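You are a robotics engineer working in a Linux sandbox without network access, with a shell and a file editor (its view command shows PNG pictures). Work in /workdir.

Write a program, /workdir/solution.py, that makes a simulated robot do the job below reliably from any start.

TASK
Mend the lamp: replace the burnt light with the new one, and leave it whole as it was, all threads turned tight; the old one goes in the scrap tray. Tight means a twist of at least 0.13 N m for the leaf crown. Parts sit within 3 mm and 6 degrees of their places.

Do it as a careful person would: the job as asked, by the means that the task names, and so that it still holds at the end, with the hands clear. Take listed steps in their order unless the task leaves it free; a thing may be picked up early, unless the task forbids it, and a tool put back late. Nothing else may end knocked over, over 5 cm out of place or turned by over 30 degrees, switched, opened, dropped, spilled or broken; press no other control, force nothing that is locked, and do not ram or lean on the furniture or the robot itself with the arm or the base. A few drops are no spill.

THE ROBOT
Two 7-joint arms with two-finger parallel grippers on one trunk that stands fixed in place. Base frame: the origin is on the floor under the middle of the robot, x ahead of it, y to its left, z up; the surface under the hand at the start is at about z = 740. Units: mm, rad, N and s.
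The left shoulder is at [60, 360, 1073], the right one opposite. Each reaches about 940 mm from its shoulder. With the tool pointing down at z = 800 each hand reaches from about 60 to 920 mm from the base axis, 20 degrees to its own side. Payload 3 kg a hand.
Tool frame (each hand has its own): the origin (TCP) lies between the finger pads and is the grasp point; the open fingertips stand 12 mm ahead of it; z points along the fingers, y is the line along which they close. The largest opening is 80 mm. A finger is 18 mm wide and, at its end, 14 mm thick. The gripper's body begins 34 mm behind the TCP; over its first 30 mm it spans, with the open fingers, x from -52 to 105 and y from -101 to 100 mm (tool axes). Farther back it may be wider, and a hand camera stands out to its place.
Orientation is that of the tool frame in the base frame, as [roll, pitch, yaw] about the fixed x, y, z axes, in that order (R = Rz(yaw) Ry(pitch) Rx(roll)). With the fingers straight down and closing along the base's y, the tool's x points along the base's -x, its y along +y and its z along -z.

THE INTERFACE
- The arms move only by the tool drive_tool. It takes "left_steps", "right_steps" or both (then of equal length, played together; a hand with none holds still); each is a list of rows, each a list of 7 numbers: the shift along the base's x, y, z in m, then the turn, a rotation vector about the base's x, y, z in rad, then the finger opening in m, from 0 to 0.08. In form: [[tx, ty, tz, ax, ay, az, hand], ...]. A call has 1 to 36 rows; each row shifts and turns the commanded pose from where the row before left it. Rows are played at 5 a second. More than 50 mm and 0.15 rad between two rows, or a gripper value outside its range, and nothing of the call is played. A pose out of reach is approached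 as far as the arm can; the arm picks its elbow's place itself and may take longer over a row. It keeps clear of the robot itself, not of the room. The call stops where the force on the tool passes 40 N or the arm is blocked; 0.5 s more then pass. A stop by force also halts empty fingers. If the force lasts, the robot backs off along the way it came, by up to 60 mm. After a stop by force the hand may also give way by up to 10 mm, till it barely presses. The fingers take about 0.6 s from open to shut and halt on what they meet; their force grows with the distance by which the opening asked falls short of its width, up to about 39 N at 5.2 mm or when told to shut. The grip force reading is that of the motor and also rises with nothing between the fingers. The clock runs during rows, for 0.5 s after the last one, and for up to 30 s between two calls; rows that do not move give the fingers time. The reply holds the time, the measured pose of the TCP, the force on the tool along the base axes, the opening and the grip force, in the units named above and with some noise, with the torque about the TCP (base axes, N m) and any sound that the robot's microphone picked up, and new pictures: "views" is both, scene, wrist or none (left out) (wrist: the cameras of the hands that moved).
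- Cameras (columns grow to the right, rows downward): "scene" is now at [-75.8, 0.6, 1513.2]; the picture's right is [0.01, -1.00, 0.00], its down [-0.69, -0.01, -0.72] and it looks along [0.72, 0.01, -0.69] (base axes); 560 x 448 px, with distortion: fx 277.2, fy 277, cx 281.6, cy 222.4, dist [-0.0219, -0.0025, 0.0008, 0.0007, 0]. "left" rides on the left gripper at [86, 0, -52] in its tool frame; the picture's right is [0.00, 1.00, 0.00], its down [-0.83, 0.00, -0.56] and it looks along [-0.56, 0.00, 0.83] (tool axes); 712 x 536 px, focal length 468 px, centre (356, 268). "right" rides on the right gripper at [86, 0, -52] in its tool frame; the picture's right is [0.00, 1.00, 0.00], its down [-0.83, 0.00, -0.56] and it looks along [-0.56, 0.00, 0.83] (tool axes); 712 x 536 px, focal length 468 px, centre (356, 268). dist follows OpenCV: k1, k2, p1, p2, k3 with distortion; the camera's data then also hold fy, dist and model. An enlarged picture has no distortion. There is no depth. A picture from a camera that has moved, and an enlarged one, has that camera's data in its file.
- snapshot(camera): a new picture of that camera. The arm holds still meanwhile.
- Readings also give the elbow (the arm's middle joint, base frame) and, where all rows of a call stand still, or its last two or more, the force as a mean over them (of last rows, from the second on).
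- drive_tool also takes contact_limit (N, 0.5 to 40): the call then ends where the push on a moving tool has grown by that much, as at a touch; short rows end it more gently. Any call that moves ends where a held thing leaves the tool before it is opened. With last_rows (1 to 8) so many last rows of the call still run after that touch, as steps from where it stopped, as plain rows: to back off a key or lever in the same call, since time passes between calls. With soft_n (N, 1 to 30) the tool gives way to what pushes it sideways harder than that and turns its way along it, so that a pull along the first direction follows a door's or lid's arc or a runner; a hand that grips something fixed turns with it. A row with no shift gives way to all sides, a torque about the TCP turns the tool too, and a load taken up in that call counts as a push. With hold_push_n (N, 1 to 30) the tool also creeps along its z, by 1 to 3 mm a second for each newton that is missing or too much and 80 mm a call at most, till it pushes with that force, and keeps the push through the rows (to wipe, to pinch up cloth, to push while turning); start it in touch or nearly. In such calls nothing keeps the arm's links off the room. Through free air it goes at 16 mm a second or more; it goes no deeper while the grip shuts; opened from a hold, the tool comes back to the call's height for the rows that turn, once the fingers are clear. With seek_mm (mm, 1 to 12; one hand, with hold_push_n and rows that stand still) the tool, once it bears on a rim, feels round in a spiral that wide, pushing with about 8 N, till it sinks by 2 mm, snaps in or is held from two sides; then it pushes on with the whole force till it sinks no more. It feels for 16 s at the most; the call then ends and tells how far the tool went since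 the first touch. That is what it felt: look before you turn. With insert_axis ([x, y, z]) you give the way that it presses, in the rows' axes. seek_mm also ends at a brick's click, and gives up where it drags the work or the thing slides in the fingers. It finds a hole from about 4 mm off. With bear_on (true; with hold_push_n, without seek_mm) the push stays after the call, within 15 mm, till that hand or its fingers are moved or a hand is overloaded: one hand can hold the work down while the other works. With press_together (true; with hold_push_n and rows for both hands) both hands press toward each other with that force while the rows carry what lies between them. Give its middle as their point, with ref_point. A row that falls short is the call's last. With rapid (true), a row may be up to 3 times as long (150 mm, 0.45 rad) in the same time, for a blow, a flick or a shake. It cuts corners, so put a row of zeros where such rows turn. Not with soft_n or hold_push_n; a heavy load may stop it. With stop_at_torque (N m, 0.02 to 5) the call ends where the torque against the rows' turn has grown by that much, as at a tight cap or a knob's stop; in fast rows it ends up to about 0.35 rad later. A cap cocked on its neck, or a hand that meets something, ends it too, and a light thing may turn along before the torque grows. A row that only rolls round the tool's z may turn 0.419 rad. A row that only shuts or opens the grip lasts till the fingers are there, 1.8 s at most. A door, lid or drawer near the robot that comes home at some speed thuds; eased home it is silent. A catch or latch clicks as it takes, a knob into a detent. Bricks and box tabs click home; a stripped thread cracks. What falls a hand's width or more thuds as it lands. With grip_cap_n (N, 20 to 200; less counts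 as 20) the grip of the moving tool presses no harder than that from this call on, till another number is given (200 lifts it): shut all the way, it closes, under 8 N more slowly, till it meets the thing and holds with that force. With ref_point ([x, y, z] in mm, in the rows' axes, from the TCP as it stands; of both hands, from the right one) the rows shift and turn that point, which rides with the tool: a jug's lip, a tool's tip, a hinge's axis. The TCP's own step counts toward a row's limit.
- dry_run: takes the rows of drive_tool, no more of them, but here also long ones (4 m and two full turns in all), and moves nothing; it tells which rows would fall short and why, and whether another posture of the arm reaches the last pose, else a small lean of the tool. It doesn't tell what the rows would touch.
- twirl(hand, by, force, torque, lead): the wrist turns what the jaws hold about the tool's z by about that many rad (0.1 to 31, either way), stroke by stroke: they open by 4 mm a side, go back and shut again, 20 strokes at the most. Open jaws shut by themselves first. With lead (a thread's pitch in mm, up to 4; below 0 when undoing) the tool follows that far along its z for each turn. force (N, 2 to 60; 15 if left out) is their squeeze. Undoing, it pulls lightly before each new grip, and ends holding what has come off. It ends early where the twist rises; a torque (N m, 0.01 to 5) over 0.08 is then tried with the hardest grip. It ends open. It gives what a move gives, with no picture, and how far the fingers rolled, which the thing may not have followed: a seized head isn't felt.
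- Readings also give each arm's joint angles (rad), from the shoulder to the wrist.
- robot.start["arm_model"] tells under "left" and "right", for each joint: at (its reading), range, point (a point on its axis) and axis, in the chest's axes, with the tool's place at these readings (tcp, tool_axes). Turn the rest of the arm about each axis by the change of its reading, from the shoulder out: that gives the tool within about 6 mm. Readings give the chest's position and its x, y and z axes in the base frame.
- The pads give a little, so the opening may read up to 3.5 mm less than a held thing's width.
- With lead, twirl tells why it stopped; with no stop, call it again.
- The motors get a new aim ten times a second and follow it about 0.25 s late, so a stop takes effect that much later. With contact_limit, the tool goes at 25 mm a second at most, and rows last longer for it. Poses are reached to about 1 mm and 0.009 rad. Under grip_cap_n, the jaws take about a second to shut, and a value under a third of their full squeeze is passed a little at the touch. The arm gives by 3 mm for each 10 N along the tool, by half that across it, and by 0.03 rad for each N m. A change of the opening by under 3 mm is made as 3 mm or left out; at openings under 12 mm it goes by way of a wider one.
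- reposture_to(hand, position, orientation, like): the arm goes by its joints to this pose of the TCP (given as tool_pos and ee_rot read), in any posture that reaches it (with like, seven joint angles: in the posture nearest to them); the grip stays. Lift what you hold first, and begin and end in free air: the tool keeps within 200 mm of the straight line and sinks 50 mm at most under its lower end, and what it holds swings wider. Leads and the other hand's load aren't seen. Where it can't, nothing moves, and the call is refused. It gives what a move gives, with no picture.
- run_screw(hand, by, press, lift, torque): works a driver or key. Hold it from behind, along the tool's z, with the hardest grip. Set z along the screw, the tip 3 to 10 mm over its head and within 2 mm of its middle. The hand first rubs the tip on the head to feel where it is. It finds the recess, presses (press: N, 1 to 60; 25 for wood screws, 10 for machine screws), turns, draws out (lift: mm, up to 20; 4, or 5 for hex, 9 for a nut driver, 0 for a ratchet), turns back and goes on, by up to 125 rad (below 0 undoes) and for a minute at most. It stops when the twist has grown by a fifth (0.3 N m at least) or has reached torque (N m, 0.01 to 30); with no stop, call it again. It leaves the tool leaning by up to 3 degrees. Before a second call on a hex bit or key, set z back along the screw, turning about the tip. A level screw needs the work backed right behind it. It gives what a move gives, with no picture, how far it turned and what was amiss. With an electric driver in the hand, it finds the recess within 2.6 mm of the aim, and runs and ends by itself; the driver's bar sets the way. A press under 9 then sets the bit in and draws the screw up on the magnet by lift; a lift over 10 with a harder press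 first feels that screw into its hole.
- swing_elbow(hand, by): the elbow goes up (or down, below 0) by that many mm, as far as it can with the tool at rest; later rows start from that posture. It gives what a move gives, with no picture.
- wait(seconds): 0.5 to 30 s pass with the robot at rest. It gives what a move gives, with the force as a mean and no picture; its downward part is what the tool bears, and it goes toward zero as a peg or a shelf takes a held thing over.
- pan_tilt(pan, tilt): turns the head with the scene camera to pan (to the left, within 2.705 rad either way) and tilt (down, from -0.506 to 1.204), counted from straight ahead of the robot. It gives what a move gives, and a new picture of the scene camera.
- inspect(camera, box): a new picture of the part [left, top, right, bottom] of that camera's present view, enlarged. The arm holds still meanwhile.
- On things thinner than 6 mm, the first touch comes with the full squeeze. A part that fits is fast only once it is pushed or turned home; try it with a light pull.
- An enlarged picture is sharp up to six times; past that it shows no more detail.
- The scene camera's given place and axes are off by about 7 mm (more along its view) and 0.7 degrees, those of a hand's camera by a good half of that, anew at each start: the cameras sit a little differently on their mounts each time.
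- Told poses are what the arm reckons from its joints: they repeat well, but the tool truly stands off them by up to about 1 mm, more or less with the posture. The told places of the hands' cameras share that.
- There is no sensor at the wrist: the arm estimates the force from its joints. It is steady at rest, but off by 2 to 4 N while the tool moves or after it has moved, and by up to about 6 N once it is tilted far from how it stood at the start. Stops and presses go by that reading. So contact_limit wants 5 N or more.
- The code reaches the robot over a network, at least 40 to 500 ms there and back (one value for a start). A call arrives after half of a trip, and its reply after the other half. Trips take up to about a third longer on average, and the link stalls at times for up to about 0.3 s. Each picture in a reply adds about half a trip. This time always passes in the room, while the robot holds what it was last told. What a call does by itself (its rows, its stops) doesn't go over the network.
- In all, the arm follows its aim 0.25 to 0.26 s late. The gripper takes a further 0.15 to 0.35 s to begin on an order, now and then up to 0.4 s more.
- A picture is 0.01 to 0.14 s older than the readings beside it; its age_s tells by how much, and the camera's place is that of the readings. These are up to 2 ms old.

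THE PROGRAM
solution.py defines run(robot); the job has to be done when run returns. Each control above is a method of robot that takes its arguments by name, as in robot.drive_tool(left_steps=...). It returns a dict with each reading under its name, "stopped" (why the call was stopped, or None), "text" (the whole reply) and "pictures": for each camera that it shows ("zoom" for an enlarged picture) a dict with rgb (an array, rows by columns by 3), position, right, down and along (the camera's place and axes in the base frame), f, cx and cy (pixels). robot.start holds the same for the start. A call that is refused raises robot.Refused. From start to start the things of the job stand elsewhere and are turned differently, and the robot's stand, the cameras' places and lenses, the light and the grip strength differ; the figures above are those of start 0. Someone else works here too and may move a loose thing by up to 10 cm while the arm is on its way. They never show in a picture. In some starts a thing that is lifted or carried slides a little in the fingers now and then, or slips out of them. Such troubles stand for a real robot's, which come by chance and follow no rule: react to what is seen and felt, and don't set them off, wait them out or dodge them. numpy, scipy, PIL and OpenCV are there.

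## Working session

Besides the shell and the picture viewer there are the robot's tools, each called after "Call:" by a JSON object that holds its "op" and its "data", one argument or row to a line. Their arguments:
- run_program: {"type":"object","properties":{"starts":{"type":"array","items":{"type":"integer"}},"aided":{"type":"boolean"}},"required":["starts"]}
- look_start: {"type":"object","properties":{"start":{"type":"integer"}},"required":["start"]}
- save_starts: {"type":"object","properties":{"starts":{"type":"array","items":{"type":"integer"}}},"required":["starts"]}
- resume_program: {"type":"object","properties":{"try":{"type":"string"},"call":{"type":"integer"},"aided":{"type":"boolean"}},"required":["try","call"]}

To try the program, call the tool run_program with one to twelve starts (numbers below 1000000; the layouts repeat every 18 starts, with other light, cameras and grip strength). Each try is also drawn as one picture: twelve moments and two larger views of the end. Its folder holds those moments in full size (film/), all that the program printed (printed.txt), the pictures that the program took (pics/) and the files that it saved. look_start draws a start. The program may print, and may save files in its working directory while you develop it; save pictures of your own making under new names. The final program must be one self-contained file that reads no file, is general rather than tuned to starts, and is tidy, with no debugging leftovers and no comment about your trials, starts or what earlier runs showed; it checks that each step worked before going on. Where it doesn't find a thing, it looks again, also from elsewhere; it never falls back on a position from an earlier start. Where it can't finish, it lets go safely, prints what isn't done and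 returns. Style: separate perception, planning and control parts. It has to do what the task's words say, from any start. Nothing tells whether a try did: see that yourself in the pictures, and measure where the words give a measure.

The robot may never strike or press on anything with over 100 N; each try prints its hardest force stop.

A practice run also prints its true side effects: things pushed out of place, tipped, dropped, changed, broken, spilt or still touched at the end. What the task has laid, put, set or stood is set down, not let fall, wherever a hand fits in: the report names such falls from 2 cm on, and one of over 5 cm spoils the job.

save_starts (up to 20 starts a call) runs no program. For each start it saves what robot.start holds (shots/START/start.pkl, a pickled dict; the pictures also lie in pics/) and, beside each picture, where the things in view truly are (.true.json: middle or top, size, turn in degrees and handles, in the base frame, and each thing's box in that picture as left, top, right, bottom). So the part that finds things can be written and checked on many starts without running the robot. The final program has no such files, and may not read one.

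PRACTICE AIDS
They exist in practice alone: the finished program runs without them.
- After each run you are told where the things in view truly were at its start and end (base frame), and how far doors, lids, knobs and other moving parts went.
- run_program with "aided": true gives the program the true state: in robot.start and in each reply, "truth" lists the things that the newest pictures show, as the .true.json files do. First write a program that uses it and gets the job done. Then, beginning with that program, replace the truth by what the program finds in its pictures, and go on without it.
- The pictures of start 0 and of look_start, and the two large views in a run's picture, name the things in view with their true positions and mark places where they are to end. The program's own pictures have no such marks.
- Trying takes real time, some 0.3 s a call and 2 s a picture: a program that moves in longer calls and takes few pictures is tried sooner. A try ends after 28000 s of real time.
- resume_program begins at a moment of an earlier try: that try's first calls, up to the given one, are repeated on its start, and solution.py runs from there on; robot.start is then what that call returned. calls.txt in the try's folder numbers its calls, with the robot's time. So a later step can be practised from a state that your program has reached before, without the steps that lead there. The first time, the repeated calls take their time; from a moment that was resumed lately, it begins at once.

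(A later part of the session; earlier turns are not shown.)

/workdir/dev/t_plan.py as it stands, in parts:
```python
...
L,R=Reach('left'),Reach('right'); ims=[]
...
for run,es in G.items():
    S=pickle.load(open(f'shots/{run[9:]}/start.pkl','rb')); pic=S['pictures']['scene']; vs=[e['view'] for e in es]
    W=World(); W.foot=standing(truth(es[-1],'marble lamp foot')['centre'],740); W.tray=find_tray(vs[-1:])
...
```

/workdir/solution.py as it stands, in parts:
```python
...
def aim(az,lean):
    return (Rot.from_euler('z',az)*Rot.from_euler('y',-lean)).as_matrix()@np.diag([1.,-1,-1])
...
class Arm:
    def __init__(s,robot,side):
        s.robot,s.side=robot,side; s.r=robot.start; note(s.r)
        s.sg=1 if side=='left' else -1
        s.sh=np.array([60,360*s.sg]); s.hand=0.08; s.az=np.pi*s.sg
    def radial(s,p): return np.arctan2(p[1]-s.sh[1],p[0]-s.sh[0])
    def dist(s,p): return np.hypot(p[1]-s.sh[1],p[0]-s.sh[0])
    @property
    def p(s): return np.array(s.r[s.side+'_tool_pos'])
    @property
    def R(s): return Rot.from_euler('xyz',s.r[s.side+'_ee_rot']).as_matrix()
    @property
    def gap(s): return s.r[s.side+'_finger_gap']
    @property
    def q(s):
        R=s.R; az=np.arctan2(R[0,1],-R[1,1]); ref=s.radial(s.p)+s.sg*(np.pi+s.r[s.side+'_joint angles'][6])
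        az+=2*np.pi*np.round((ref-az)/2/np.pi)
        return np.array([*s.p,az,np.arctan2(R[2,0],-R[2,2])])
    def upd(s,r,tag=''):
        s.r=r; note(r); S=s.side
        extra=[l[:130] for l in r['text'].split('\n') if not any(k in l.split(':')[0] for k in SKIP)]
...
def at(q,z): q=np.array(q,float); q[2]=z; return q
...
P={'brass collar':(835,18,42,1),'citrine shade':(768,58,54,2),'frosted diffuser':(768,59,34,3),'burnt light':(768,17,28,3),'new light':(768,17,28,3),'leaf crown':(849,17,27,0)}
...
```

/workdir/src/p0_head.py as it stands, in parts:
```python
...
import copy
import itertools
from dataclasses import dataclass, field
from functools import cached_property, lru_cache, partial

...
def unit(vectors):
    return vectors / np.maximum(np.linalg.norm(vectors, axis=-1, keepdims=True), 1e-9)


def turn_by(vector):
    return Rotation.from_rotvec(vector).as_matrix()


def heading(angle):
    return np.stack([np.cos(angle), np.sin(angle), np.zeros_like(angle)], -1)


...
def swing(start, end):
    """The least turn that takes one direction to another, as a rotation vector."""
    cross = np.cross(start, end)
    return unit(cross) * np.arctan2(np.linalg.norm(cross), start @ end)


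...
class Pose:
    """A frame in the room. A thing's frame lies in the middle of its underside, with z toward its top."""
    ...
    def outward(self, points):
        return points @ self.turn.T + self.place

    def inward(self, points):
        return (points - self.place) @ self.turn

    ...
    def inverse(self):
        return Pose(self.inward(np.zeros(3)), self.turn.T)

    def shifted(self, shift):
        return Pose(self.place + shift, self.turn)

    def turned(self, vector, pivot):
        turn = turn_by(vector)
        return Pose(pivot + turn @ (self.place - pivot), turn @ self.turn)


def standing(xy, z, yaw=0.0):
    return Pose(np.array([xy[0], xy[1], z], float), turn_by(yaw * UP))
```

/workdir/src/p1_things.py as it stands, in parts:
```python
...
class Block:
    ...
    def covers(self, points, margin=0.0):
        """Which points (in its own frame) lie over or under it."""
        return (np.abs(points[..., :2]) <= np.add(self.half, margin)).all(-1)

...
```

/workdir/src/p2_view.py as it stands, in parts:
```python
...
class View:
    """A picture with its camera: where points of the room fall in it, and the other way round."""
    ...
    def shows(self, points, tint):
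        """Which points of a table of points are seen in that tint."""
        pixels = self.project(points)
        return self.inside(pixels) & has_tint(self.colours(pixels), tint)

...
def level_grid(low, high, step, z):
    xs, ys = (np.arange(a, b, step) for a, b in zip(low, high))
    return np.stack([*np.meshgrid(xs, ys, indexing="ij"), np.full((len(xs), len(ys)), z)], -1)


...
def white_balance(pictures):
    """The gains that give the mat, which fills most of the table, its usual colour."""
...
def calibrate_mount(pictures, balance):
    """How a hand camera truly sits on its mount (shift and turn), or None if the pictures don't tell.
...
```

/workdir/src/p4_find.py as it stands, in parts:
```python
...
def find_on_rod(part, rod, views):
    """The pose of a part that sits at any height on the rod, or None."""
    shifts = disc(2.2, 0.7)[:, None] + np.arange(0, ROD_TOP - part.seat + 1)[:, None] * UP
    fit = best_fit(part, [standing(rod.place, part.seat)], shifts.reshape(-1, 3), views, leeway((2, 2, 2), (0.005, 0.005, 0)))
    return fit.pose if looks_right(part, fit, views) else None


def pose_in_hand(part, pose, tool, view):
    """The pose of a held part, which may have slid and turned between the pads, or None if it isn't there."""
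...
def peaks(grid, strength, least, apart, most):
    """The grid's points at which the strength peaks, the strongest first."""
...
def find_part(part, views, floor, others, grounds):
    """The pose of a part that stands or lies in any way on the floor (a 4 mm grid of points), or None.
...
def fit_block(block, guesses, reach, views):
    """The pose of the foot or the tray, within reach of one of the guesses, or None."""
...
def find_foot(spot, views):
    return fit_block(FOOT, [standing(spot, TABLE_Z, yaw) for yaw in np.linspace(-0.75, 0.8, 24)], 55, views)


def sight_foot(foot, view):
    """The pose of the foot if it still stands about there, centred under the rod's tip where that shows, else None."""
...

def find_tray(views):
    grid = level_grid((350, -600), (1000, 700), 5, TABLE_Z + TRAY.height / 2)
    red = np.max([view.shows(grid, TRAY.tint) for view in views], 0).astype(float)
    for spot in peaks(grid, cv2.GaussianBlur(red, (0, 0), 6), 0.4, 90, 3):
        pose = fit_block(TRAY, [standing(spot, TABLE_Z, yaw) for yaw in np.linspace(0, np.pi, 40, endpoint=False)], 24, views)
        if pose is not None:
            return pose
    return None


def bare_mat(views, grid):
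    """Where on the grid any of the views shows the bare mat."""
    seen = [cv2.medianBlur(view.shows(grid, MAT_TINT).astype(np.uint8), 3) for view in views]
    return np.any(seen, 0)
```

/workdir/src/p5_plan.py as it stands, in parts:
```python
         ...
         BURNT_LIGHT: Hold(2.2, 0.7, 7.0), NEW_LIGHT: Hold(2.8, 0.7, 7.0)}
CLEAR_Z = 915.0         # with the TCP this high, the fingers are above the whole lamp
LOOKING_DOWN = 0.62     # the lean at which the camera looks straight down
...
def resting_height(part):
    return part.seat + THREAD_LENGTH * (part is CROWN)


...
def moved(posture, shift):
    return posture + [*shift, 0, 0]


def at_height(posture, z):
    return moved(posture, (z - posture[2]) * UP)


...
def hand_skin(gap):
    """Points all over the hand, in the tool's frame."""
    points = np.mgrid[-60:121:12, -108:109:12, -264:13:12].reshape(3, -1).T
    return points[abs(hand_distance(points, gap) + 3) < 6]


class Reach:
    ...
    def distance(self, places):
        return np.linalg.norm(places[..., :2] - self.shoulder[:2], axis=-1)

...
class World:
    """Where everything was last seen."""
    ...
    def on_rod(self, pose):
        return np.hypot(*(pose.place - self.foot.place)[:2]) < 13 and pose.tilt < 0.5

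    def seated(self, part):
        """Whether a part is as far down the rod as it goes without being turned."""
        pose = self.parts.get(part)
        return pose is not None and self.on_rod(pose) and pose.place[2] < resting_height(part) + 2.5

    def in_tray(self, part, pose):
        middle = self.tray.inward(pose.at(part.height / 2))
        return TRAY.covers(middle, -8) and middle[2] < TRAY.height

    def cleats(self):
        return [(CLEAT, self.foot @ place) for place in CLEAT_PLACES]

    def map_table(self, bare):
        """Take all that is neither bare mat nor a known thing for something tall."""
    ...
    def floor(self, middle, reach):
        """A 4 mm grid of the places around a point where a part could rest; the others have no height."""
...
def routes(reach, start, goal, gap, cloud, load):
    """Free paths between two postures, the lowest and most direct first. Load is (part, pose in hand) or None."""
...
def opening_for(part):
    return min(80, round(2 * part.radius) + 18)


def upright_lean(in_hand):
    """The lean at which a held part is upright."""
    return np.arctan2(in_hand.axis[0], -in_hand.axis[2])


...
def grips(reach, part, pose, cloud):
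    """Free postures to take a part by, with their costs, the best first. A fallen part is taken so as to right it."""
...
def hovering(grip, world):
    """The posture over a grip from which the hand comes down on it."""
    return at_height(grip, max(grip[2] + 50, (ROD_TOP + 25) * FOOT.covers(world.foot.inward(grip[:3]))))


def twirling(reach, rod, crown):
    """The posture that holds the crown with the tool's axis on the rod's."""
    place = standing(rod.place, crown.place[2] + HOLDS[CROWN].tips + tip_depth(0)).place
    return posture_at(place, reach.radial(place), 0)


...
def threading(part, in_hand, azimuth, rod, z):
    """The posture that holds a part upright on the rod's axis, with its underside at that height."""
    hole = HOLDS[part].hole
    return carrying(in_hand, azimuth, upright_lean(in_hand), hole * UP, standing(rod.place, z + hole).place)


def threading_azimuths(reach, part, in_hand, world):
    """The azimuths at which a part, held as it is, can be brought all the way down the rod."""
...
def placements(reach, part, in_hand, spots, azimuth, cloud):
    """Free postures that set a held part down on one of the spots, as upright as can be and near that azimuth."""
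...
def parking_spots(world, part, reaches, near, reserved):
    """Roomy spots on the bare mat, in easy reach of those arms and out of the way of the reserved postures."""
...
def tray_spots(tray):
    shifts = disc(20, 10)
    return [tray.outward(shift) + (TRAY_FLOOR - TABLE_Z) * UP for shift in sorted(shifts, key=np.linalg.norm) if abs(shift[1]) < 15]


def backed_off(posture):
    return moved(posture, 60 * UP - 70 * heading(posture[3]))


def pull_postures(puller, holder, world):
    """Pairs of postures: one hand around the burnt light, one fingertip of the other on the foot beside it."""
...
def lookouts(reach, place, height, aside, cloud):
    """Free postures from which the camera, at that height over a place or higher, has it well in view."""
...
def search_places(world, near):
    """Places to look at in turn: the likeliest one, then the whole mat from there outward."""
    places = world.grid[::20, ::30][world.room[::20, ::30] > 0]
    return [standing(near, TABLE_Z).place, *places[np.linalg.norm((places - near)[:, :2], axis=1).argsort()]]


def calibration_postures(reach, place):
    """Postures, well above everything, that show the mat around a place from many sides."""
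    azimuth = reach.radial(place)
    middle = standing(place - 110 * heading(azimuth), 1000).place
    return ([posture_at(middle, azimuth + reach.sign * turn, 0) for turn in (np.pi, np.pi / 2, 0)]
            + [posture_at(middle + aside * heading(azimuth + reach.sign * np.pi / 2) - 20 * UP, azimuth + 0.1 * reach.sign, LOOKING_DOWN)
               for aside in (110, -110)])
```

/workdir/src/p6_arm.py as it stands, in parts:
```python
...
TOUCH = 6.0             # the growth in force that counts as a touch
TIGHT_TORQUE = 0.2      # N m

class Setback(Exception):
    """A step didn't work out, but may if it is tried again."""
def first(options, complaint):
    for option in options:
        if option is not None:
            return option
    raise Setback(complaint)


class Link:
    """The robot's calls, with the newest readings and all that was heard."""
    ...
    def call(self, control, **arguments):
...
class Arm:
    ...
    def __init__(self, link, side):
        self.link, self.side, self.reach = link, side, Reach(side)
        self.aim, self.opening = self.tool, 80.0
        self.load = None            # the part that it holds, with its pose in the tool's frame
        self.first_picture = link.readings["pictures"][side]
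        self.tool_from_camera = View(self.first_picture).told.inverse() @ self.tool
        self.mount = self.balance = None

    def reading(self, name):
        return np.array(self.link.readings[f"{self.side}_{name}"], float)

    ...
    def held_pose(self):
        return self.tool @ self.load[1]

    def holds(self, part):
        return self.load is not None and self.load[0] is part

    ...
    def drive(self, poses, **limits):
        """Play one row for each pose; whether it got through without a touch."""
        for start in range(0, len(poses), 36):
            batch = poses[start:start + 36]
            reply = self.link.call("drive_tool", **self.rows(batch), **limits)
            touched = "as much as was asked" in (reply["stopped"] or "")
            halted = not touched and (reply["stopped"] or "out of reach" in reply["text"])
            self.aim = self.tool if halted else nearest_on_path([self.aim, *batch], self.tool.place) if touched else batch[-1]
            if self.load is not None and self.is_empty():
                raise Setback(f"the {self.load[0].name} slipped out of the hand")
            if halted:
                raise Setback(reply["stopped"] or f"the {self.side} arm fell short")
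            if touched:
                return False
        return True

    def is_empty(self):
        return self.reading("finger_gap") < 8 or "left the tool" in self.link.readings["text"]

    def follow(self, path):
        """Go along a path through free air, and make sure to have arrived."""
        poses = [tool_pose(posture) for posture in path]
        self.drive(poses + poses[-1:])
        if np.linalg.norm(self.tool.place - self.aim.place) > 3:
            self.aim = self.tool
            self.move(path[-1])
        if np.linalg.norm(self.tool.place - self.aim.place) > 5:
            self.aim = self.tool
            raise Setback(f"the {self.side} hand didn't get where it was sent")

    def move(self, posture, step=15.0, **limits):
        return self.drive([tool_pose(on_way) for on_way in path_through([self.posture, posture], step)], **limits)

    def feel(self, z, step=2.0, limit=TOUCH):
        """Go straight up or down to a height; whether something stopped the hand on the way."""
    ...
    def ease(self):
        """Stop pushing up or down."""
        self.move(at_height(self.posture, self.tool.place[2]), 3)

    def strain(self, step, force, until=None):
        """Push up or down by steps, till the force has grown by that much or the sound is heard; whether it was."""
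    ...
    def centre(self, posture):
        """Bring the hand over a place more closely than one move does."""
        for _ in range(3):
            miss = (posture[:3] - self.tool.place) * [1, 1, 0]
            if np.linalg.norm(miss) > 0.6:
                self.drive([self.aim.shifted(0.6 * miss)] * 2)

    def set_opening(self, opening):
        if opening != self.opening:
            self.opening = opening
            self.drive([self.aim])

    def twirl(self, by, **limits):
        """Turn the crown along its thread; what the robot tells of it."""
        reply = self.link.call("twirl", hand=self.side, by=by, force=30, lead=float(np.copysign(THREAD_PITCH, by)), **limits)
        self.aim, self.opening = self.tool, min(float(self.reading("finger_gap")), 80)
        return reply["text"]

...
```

```bash
cd /workdir && cat > dev/ed.py <<'E'
def sub(f,a,b):
    f='/workdir/src/'+[x for x in __import__('os').listdir('/workdir/src') if x.startswith(f)][0] if not f.startswith('/') else f
    s=open(f).read(); assert s.count(a)==1,(f,a,s.count(a)); open(f,'w').write(s.replace(a,b))
def between(f,a,b,new):
    f='/workdir/src/'+[x for x in __import__('os').listdir('/workdir/src') if x.startswith(f)][0]
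    s=open(f).read(); assert s.count(a)==1,(a,s.count(a)); i=s.index(a); j=s.index(b,i+1) if b else len(s); open(f,'w').write(s[:i]+new+s[j:])
E
cat > src/p7_job.py <<'E'


class Job:
    """The job, in steps that can each be tried again from wherever a setback left off."""

    def __init__(self, robot):
        self.link, self.world = Link(robot), World()
        self.worker, self.helper = (Arm(self.link, side) for side in ("left", "right"))
        self.fast = {BURNT_LIGHT, CROWN}        # the parts that can't just be lifted off
        self.reserved = []                      # postures that no part may be parked in the way of

    def steps(self):
        return [("look the table over", self.survey),
                *((f"take off the {part.name}", partial(self.take_off, part)) for part in STACK[::-1]),
                ("put the burnt light in the scrap tray", self.scrap),
                ("fit the new light", self.fit_light),
                *((f"put on the {part.name}", partial(self.put_on, part)) for part in STACK[:-1]),
                ("screw the leaf crown tight", self.screw_on),
                ("see that the burnt light is still in the tray", self.check_tray)]

    def insist(self, step, tries=10):
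        """Try a step till it works."""
        for tried in range(1, tries + 1):
            try:
                if tried > 1:
                    self.recover()
                for part in list(self.world.missing):
                    self.locate(part)
                return step()
            except Setback as setback:
                print(f"setback: {setback}")
                if tried == tries:
                    raise

    def recover(self):
        """Note what was lost, and take the empty hands up out of harm's way."""
        for arm in (self.helper, self.worker):
            if arm.lost is not None:
                self.world.lose(*arm.lost)
                arm.lost = None
            if arm.load is None and arm.tool.place[2] < CLEAR_Z - 5:
                arm.set_opening(max(arm.opening, min(arm.gap + 30, 80)))
                arm.feel(CLEAR_Z, 5, 2 * TOUCH)

    def withdraw(self):
        """Set down what is still held, and take both hands away."""
        for arm in sorted((self.worker, self.helper), key=lambda arm: arm.tool.place[2]):
            for action in (self.recover, partial(self.park, arm), self.recover, partial(self.go_home, arm)):
                with suppress(Setback):
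                    action()

    # ---------------------------------------------------------------- getting about and looking

    def other(self, arm):
        return self.helper if arm is self.worker else self.worker

    def travel(self, arm, goal):
        other = self.other(arm)
        cloud = np.concatenate([self.world.cloud(), other.tool.outward(hand_skin(other.gap))])
        paths = routes(arm.reach, arm.posture, goal, arm.gap, cloud, arm.load)
        arm.follow(first(filter(arm.can_follow, paths), f"the {arm.side} hand finds no free way"))

    def go_home(self, arm):
        if np.linalg.norm(arm.posture - arm.reach.home) > 10:
            self.travel(arm, arm.reach.home)

    def engage(self, arm):
        """Give an arm the table to itself, and have its camera calibrated."""
        self.go_home(self.other(arm))
        if arm.mount is None:
            self.calibrate(arm, arm.reach.shoulder + 680 * heading(arm.reach.radial(self.world.foot.place)))

    def calibrate(self, arm, place):
        """Calibrate a hand's camera over the mat around a place; the views that this took."""
        pictures = [arm.first_picture]
        for posture in calibration_postures(arm.reach, place):
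            self.travel(arm, posture)
            pictures.append(arm.picture())
        arm.balance = white_balance(pictures)
        arm.mount = first([calibrate_mount(pictures, arm.balance)], f"the {arm.side} camera couldn't be calibrated")
        return [View(picture, arm.mount, arm.balance) for picture in pictures]

    def look(self, arm):
        view = View(arm.picture(), arm.mount, arm.balance)
        view.known = self.world.parts | ({} if arm.load is None else {arm.load[0]: arm.held_pose})
        return view

    def look_in_hand(self, arm):
        """See how the held part sits in the fingers now; the view that showed it."""
        (part, in_hand), view = arm.load, self.look(arm)
        tool = view.told @ arm.tool_from_camera
        pose = pose_in_hand(part, tool @ in_hand, tool, view)
        if pose is not None:
            arm.load, view.known[part] = (part, tool.inverse() @ pose), pose
        return view

    def views_of(self, place, height, asides=(0.0,)):
        """Views of a place from above, by the first arm that gets there; none if neither does."""
        busy = [arm for arm in (self.worker, self.helper) if arm.load is not None]
        for arm in busy or (self.worker, self.helper):
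            views = []
            for aside in asides:
                for posture in itertools.islice(lookouts(arm.reach, place, height, aside, self.world.cloud()), 1):
                    self.engage(arm)
                    self.travel(arm, posture)
                    views.append(self.look(arm))
            if views:
                return views
        return []

    def look_at_lamp(self, part):
        """Note just where the rod stands; the pose of the part if it sits on it, else None."""
        views = self.views_of(self.world.rod.at(50), 180, [0.3 * self.worker.reach.sign])
        self.world.foot = first((sight_foot(self.world.foot, view) for view in views), "the lamp's foot isn't in its place")
        return find_on_rod(part, self.world.rod, views)

    def seek(self, part, place):
        """The pose of a part if a wide look around a place shows it and two close ones bear that out, else None."""
        world, pose = self.world, None
        others = [*world.parts.items(), *world.cleats(), (ROD, world.rod)]
        for height, asides, reach in ((320, [0.0], 260), (190, [-0.45, 0.45], 45)):
            views = self.views_of(place, height, asides)
            pose = views and find_part(part, views, world.floor(place, reach), others, [(FOOT, world.foot), (TRAY, world.tray)])
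            if not pose:
                return None
            place = standing(pose.at(part.height / 2), TABLE_Z).place
        return pose

    def locate(self, part):
        """Find a missing part: on the rod, around where it was lost, or anywhere on the mat."""
        near, pose = self.world.missing[part], None
        if near[2] > FOOT_TOP and FOOT.covers(self.world.foot.inward(near), 20):
            pose = self.look_at_lamp(part)
        if pose is None:
            pose = first((self.seek(part, place) for place in search_places(self.world, near)), f"the {part.name} isn't to be seen")
        self.world.put(part, pose)

    def locate_tray(self):
        places = search_places(self.world, self.world.tray.place)
        trays = (find_tray(view) for place in places for view in self.views_of(place, 280))
        self.world.move_tray(first(trays, "the scrap tray isn't to be seen"))

    def scene_views(self):
        """Views from the head: ahead, and then to the sides and farther off."""
        for pan, tilt in ((0.0, 0.8), (0.5, 0.8), (-0.5, 0.8), (0.0, 0.5)):
            picture = self.link.call("pan_tilt", pan=pan, tilt=tilt)["pictures"]["scene"]
            yield View(picture, balance=white_balance([picture]))

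    # ---------------------------------------------------------------- taking and leaving parts

    def close_in(self, arm, part, grip):
        """Bring the open hand around a part, seeing on the way that it is still there."""
        self.engage(arm)
        arm.set_opening(opening_for(part))
        self.travel(arm, hovering(grip, self.world))
        before = self.world.parts[part]
        shift = (self.confirm(arm, part).place - before.place) * [1, 1, 0] * (not self.world.seated(part))
        if np.linalg.norm(shift) > 4:
            raise Setback(f"the {part.name} has moved")
        grip = moved(grip, shift)
        arm.move(hovering(grip, self.world))
        if arm.feel(grip[2], 5):
            self.world.lose(part)
            raise Setback(f"the hand met something on its way to the {part.name}")
        arm.centre(grip)

    def confirm(self, arm, part):
        """See from where the hand is that a part is about where it was thought to be; its pose."""
        pose = confirm(part, self.world.parts[part], [self.look(arm)])
        if pose is None:
            self.world.lose(part)
            raise Setback(f"the {part.name} isn't where it was")
        self.world.put(part, pose)
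        return pose

    def grasp(self, arm, part):
        in_hand = arm.tool.inverse() @ self.world.parts[part]
        arm.set_opening(0)
        if not 0.7 < arm.gap / (2 * part.radius) < 1.1:
            self.world.lose(part)
            raise Setback(f"the fingers didn't shut on the {part.name}")
        del self.world.parts[part]
        arm.load = part, between_pads(in_hand)
        self.look_in_hand(arm)

    def pick(self, part, arms):
        """Have the part in the hand of the first of these arms that can take it, not yet lifted; that arm."""
        for arm in (self.worker, self.helper):
            if arm.holds(part):
                return arm
        if part in self.fast:
            self.unscrew() if part is CROWN else self.pull_light()
            return self.worker
        cloud, pose = self.world.cloud(), self.world.parts[part]
        options = [(cost + 8 * rank, rank, grip) for rank, arm in enumerate(arms)
                   for cost, grip in itertools.islice(grips(arm.reach, part, pose, cloud), 1)]
        _, rank, grip = first(sorted(options), f"no hand gets at the {part.name}")
        self.close_in(arms[rank], part, grip)
        self.grasp(arms[rank], part)
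        return arms[rank]

    def unscrew(self):
        arm, crown = self.worker, self.world.parts[CROWN]
        self.close_in(arm, CROWN, twirling(arm.reach, self.world.rod, crown))
        start = arm.tool.place[2]
        if not any("come off" in arm.twirl(-31) for _ in range(4)):
            raise Setback("the leaf crown doesn't come off")
        self.fast.remove(CROWN)
        self.world.put(CROWN, standing(arm.tool.place, crown.place[2] + arm.tool.place[2] - start))
        self.grasp(arm, CROWN)

    def pull_light(self):
        """Pull the burnt light out of its seat while the other hand holds the foot down."""
        worker, helper = self.worker, self.helper
        pull, press = first(pull_postures(worker.reach, helper.reach, self.world), "the hands don't both get at the lamp")
        self.close_in(worker, BURNT_LIGHT, pull)
        self.grasp(worker, BURNT_LIGHT)
        try:
            self.travel(helper, backed_off(press))
            self.travel(helper, moved(press, 8 * UP))
            if not helper.feel(press[2] - 8):
                raise Setback("the helping hand didn't meet the foot")
            helper.strain(-1.5, HOLD_DOWN)
            if not worker.strain(1.5, HARDEST_PUSH, until="pop"):
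                raise Setback("the burnt light didn't come out")
            self.fast.remove(BURNT_LIGHT)
        finally:
            if BURNT_LIGHT in self.fast and worker.load is not None:
                worker.move(pull, 3)
                self.release(worker)
            if helper.tool.place[2] < press[2] + 20:
                helper.move(moved(press, 10 * UP), 4)
                helper.move(backed_off(press))
            self.go_home(helper)

    def lift(self, arm):
        """Raise the held part clear of what it stands on or in."""
        part, world, pose = arm.load[0], self.world, arm.held_pose
        if not world.on_rod(pose):
            lowest = pose.outward(part.skin)[:, 2].min()
            arm.move(moved(arm.posture, max(TABLE_Z + 45 - lowest, 0) * UP), 8)
        elif pose.place[2] < ROD_TOP + 8:
            low = threading(*arm.load, arm.posture[3], world.rod, pose.place[2] + 1)
            arm.move(low, 3)
            stuck = arm.feel(low[2] + ROD_TOP + 12 - pose.place[2], 5, 1.5 * TOUCH)
            view = self.look_in_hand(arm)
            if stuck or sight_foot(world.foot, view) is None or not self.left_behind(part, view):
                arm.feel(low[2] - 1, 4)
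                self.release(arm)
                raise Setback(f"the {part.name} took something along")

    def left_behind(self, part, view):
        """Whether what a lifted part had inside it has stayed on the rod."""
        if part is not SHADE:
            return True
        diffuser = find_on_rod(DIFFUSER, self.world.rod, [view])
        return diffuser is not None and diffuser.at(DIFFUSER.height)[2] < ROD_TOP + 6

    def carry(self, arm, spots):
        """Bring the held part over one of the spots; the view from there."""
        self.lift(arm)
        self.travel(arm, moved(self.placement(arm, spots), 40 * UP))
        return self.look_in_hand(arm)

    def placement(self, arm, spots):
        return first(placements(arm.reach, *arm.load, spots, arm.posture[3], self.world.cloud()),
                     f"there is no room to set the {arm.load[0].name} down")

    def set_down(self, arm, spots):
        """Lower the held part till it bears on a spot, let go and see that it stays."""
        part, posture = arm.load[0], self.placement(arm, spots)
        self.travel(arm, moved(posture, 14 * UP))
        if not arm.feel(posture[2] - 8) or arm.tool.place[2] > posture[2] + 10:
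            raise Setback(f"the {part.name} didn't come to rest where it should")
        self.release(arm)
        arm.move(hovering(arm.posture, self.world), 8)
        self.confirm(arm, part)

    def release(self, arm):
        part = arm.load[0]
        arm.ease()
        self.world.put(part, at_rest(part, arm.held_pose))
        arm.load = None
        arm.set_opening(opening_for(part))

    def park(self, arm, *takers):
        """Set what an arm holds on the mat, in reach of the arms that are to take it."""
        if arm.load is not None:
            reaches = [taker.reach for taker in (arm, *takers)]
            spots = parking_spots(self.world, arm.load[0], reaches, arm.tool.place, self.reserved)
            self.carry(arm, spots)
            self.set_down(arm, spots)

    def fetch(self, part):
        """Have the worker hold a part so that it can go down the rod, gripping anew as needed; the azimuth for that."""
        for _ in range(4):
            arm = self.pick(part, (self.worker, self.helper))
            if arm is self.worker:
                for azimuth in threading_azimuths(arm.reach, *arm.load, self.world):
                    return azimuth
            self.park(arm, self.worker)
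        raise Setback(f"the {part.name} can't be held the right way up")

    def thread(self, part):
        """Bring a part down the rod till it rests on what is under it, and keep hold of it."""
        arm, world, azimuth = self.worker, self.world, self.fetch(part)
        if world.on_rod(arm.held_pose):
            azimuth = arm.posture[3]
        else:
            self.lift(arm)
            self.travel(arm, threading(*arm.load, azimuth, world.rod, ROD_TOP + 14))
            if sight_foot(world.foot, self.look_in_hand(arm)) is None:
                self.look_at_lamp(part)
                raise Setback("the lamp's foot has moved")
        height = min(arm.held_pose.place[2] + 3, ROD_TOP + 6)
        for nudge in NUDGES:
            first(threading_azimuths(arm.reach, *arm.load, world), f"the {part.name} has slid too far in the fingers")
            posture = moved(threading(*arm.load, azimuth, world.rod, height), nudge)
            arm.move(posture, 3)
            arm.feel(posture[2] - height + resting_height(part) - 6, 3)
            if arm.held_pose.place[2] > resting_height(part) + 2.5:
                self.look_in_hand(arm)
            if arm.held_pose.place[2] <= resting_height(part) + 2.5:
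                return
            height = arm.held_pose.place[2] + 3
            arm.move(at_height(arm.posture, arm.tool.place[2] + 3), 3)
        self.park(arm)
        self.look_at_lamp(part)
        raise Setback(f"the {part.name} doesn't go down the rod")

    def leave_on_rod(self, part):
        self.release(self.worker)
        self.worker.feel(CLEAR_Z + 5, 5, 2 * TOUCH)
        self.check_seat(part)

    def check_seat(self, part):
        self.world.lose(part)
        self.world.put(part, first([self.look_at_lamp(part)], f"the {part.name} isn't on the rod"))
        if not self.world.seated(part):
            raise Setback(f"the {part.name} sits too high")

    # ---------------------------------------------------------------- the steps

    def survey(self):
        world = self.world
        for arm in (self.helper, self.worker):
            self.go_home(arm)
        scenes, views = itertools.tee(self.scene_views())
        spot = first(map(spot_lamp, views), "the lamp isn't to be seen")
        self.worker, self.helper = sorted((self.worker, self.helper), key=lambda arm: arm.reach.distance(spot))
        views = self.calibrate(self.worker, spot)
        foot = first([find_foot(spot, views[-2:])], "the lamp's foot isn't to be seen")
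        views.insert(0, next(scenes))
        world.tray = first(map(find_tray, itertools.chain(views[::-1], scenes)), "the scrap tray isn't to be seen")
        world.foot = foot
        world.map_table(bare_mat(views, world.grid))
        world.parts = {BURNT_LIGHT: world.rod}
        pair = first(pull_postures(self.worker.reach, self.helper.reach, world), "the hands don't both get at the lamp")
        self.reserved = list(zip((self.worker.reach, self.helper.reach), pair))
        world.parts |= {part: standing(foot.place, part.seat) for part in STACK}
        world.missing[NEW_LIGHT] = foot.place + 60 * unit(world.tray.place - foot.place)

    def take_off(self, part):
        self.park(self.pick(part, (self.worker, self.helper)), self.worker)

    def scrap(self):
        world, arms = self.world, (self.worker, self.helper)
        if world.in_tray(BURNT_LIGHT):
            return
        arm = self.pick(BURNT_LIGHT, arms)
        self.lift(arm)
        if next(placements(arm.reach, *arm.load, tray_spots(world.tray), arm.reach.radial(world.tray.place), world.cloud()), None) is None:
            self.park(arm, *arms)
            arm = self.pick(BURNT_LIGHT, sorted(arms, key=lambda arm: arm.reach.distance(world.tray.place)))
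        tray = fit_block(TRAY, [world.tray], 8, [self.carry(arm, tray_spots(world.tray))])
        if tray is None:
            self.locate_tray()
            self.carry(arm, tray_spots(world.tray))
        self.set_down(arm, tray_spots(world.tray))
        self.check_tray()

    def check_tray(self):
        self.locate_tray()
        if not self.world.in_tray(BURNT_LIGHT):
            self.scrap()

    def fit_light(self):
        if NEW_LIGHT not in self.fast:
            heard = len(self.link.heard)
            self.thread(NEW_LIGHT)
            if "snap" not in self.link.heard[heard:] and not self.worker.strain(-1.5, HARDEST_PUSH, until="snap"):
                self.release(self.worker)
                raise Setback("the new light didn't snap in")
            self.fast.add(NEW_LIGHT)
        self.put_on(NEW_LIGHT)

    def put_on(self, part):
        if not self.world.seated(part):
            if part not in self.fast:
                self.thread(part)
            self.leave_on_rod(part)

    def screw_on(self):
        arm, world = self.worker, self.world
        self.put_on(CROWN)
        self.close_in(arm, CROWN, twirling(arm.reach, world.rod, world.parts[CROWN]))
        self.fast.add(CROWN)
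        tight = any("rose to the torque" in arm.twirl(31, torque=TIGHT_TORQUE) for _ in range(3))
        arm.feel(CLEAR_Z + 5, 5, 2 * TOUCH)
        self.check_seat(CROWN)
        if not tight or world.parts[CROWN].place[2] > CROWN.seat + 2:
            self.unscrew()
            raise Setback("the leaf crown didn't run down its thread")


def run(robot):
    job = Job(robot)
    steps = job.steps()
    try:
        while steps:
            job.insist(steps[0][1])
            steps.pop(0)
    except Setback:
        print("not done:", "; ".join(name for name, _ in steps))
    else:
        print("done: the lamp is mended")
    finally:
        job.withdraw()
E
cd dev && python - <<'E'
from ed import *
sub('p0','import itertools\n','import itertools\nfrom contextlib import suppress\n')
between('p4','def find_tray(views):','def bare_mat','''def find_tray(view):
    grid = level_grid((350, -600), (1000, 700), 5, TABLE_Z + TRAY.height / 2)
    for spot in peaks(grid, cv2.GaussianBlur(view.shows(grid, TRAY.tint).astype(float), (0, 0), 6), 0.4, 90, 3):
        pose = fit_block(TRAY, [standing(spot, TABLE_Z, yaw) for yaw in np.linspace(0, np.pi, 40, endpoint=False)], 24, [view])
        if pose is not None:
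            return pose
    return None


''')
between('p5','    def in_tray(self','    def cleats','''    def in_tray(self, part):
        if part not in self.parts:
            return False
        middle = self.tray.inward(self.parts[part].at(part.height / 2))
        return TRAY.covers(middle, -8) and middle[2] < TRAY.height

    def put(self, part, pose):
        self.parts[part] = pose
        self.missing.pop(part, None)

    def lose(self, part, near=None):
        self.missing[part] = self.parts.pop(part).at(part.height / 2) if near is None else near

    def move_tray(self, tray):
        """Note where the tray is now; what lies in it has gone along."""
        for part in filter(self.in_tray, list(self.parts)):
            self.parts[part] = self.parts[part].shifted(tray.place - self.tray.place)
        self.tray = tray

''')
sub('p5','''def upright_lean(''','''def between_pads(in_hand):
    """A part's pose in the tool's frame, once the pads have centred and squared it."""
    return Pose(in_hand.place * [1, 0, 1], turn_by(swing(in_hand.axis, unit(in_hand.axis * [1, 0, 1]))) @ in_hand.turn)


def at_rest(part, pose):
    """The pose that a part rocks into when it is let go, bearing on its lowest point."""
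    skin = pose.outward(part.skin)
    axis = np.sign(pose.axis[2]) * UP if np.sin(pose.tilt) < 0.5 else unit(pose.axis * [1, 1, 0])
    return pose.turned(swing(pose.axis, axis), skin[skin[:, 2].argmin()])


def upright_lean(''')
sub('p5','''CLEAR_Z =''','''NUDGES = [radius * heading(way) for radius, ways in ((0, 2), (1.3, 6), (2.6, 9))
          for way in np.linspace(0, 2 * np.pi, ways, endpoint=False)]        # where to feel for the rod's tip
CLEAR_Z =''')
sub('p6','''TIGHT_TORQUE =''','''HOLD_DOWN = 22.0        # how hard the foot is held down against the pull on the light
HARDEST_PUSH = 29.0     # the most that a push fit is pushed or pulled
TIGHT_TORQUE =''')
sub('p6','''        self.first_picture''','''        self.lost = None            # the part that has slipped out, and where
        self.first_picture''') if False else None
sub('p6','''        self.first_picture = link''','''        self.lost = None            # the part that has slipped out of it, and where
        self.first_picture = link''')
sub('p6','''    @property
    def lift_force''','''    @property
    def gap(self):
        return round(float(self.reading("finger_gap")))

    @property
    def lift_force''')
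between('p6','            if self.load is not None and self.is_empty():','            if halted:','''            if self.load is not None and (self.gap < 8 or "left the tool" in reply["text"]):
                self.lost, self.load = (self.load[0], self.tool.place), None
                raise Setback(f"the {self.lost[0].name} slipped out of the hand")
''')
between('p6','    def is_empty(self):','    def follow','')
sub('p6','min(float(self.reading("finger_gap")), 80)','min(self.gap, 80)')
E
cat > /workdir/dev/wrap.py <<'E'


# ---- development logging (not part of the final file) ----
import pickle as _pickle, time as _time, inspect as _inspect, traceback as _tb, builtins as _bi
_LOG=[]; _F=open('log.txt','w'); _TR={}; _JOB=[]
def _w(*a): _bi.print(*a,file=_F,flush=True)
def print(*a): _bi.print(f"{_JOB[0].link.readings['clock']:.0f}",*[str(x)[:110] for x in a]); _w('PRINT',*a)
_SKIP=('tool_pos','ee_rot','wrist_force','moment','finger_gap','grip_force','joint angles','elbow','chest','head pan','clock','joints allow','mean force')
def _stack():
    out=[]; f=_inspect.currentframe()
    while f:
        n=f.f_code.co_name
        if n[0] not in '_<' and n not in('run','insist','drive','first','call','inner','picture') and f.f_globals is globals(): out.append(n)
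        f=f.f_back
    return out[::-1]
_N=[0]; _call=Link.call
def _logged(self,control,**kw):
    r=_call(self,control,**kw); _N[0]+=1; st=_stack()
    for t in r.get('truth') or []:
        if 'centre' in t: _TR[t['name']]=t
    side=kw.get('hand') or kw.get('camera') or ('left' if 'left_steps' in kw else 'right' if 'right_steps' in kw else 'scene')
    if control=='dry_run':
        if 'fall short' in r['text']: _w('   DRY',side,r['text'][:260].replace('\n',' '))
    elif control in('snapshot','pan_tilt'):
        pic=dict(r['pictures'][side]); pic['rgb']=cv2.imencode('.png',pic['rgb'])[1]
        a=[a for a in (_JOB[0].worker,_JOB[0].helper) if a.side==side or side=='scene'][0]; P=lambda p:None if p is None else (p.place,p.turn); W=_JOB[0].world
        _LOG.append(dict(tag=' '.join(st),side=side,pic=pic,p=a.tool.place,R=a.tool.turn,gap=a.gap,truth=r.get('truth'),mount=a.mount,balance=a.balance,
            load=a.load and (a.load[0].name,P(a.load[1])),parts={k.name:P(v) for k,v in W.parts.items()},foot=P(W.foot),tray=P(W.tray),call=_N[0]))
        _w(f'#{_N[0]} PIC {len(_LOG)-1}','>'.join(st))
    else:
        a=[a for a in (_JOB[0].worker,_JOB[0].helper) if a.side==side][0]; S=side; R=a.tool.turn
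        extra=[l[:100] for l in r['text'].split('\n') if not any(k in l.split(':')[0] for k in _SKIP)]
        rows=np.array(kw.get(S+'_steps',[[0]*7])); miss=a.tool.place-a.aim.place-rows[:,:3].sum(0)*1000
        _w(f"#{_N[0]} {r['clock']:.0f} {S[0]} {'>'.join([s for s in st if s not in('move','follow')][-2:])}",np.round(a.tool.place,1).tolist(),round(np.arctan2(R[0,1],-R[1,1]),2),round(np.arctan2(R[2,0],-R[2,2]),3),
           'e',np.round(miss,1).tolist(),'F',r[S+'_wrist_force'],'Mz',r[S+'_moment'][2],'g',r[S+'_finger_gap'],' | '.join(extra).replace('the force on the tool changed by as much as was asked','TOUCH')[:220])
    return r
Link.call=_logged
def _fmt(shape,p):
    if not p: return 'None'
    s=f"{np.round(p.place,1).tolist()} tilt {np.degrees(p.tilt):.1f}"; t=_TR.get({'lamp foot':'marble lamp foot'}.get(shape.name,shape.name))
    if t: s+=f"  ERR {np.round(p.at(shape.height/2)-t['centre'],1).tolist()[:2]} z {t['foot_top_z'][0]} tilt {t['tilt']}"
    return s
def _spy(name,shape=None):
    f=globals()[name]
    def inner(*a,**k):
        t0=_time.process_time(); _AG.clear(); r=f(*a,**k); s=shape or a[0]
        _w('     SEE',name,s.name,_fmt(s,r),'ag',_AG[-1:],f'{_time.process_time()-t0:.1f}s'); return r
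    globals()[name]=inner
_AG=[]; _lr=looks_right
def looks_right(part,fit,views): _AG.append(round(float(fit.agreement),2)); return _lr(part,fit,views)
for _n in('confirm','find_on_rod','pose_in_hand','find_part'): _spy(_n)
_spy('sight_foot',FOOT); _spy('find_foot',FOOT); _spy('find_tray',TRAY)
_init=Job.__init__
def _i(self,robot): _JOB[:]=[self]; _init(self,robot)
Job.__init__=_i
_run=run
def run(robot):
    try: _run(robot)
    except Exception: _w(_tb.format_exc()); _bi.print(_tb.format_exc()[-700:])
    finally: _pickle.dump(_LOG,open('log.pkl','wb'))
E
cat > /workdir/dev/build.sh <<'E'
#!/bin/bash
# build.sh [extra files...]: no args = clean final file; "dev" adds the logging wrapper
cd /workdir; cat src/p*.py > solution.py
if [ "$1" = dev ]; then shift; cat dev/wrap.py "$@" >> solution.py; fi
python -m py_compile solution.py && wc -l solution.py; python -m pyflakes solution.py 2>/dev/null
E
chmod +x /workdir/dev/build.sh; cd /workdir; dev/build.sh dev; python dev/t_plan.py
```

```text
1687 solution.py
cam in tool [ 86.4    0.09 -53.04] [0.23 0.3  0.29] [1.34 2.44 2.12] [ 0.81 -0.16  0.56]
tested pair [np.float64(17.01421897890979), np.float64(17.0142667170393)]Traceback (most recent call last):
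  File "/workdir/dev/t_plan.py", line 13, in <module>
    W=World(); W.foot=standing(truth(es[-1],'marble lamp foot')['centre'],740); W.tray=find_tray(vs[-1:])
                                                                                       ~~~~~~~~~^^^^^^^^^
  File "src/p4_find.py", line 126, in find_tray
    for spot in peaks(grid, cv2.GaussianBlur(view.shows(grid, TRAY.tint).astype(float), (0, 0), 6), 0.4, 90, 3):
                                             ^^^^^^^^^^
AttributeError: 'list' object has no attribute 'shows'
```

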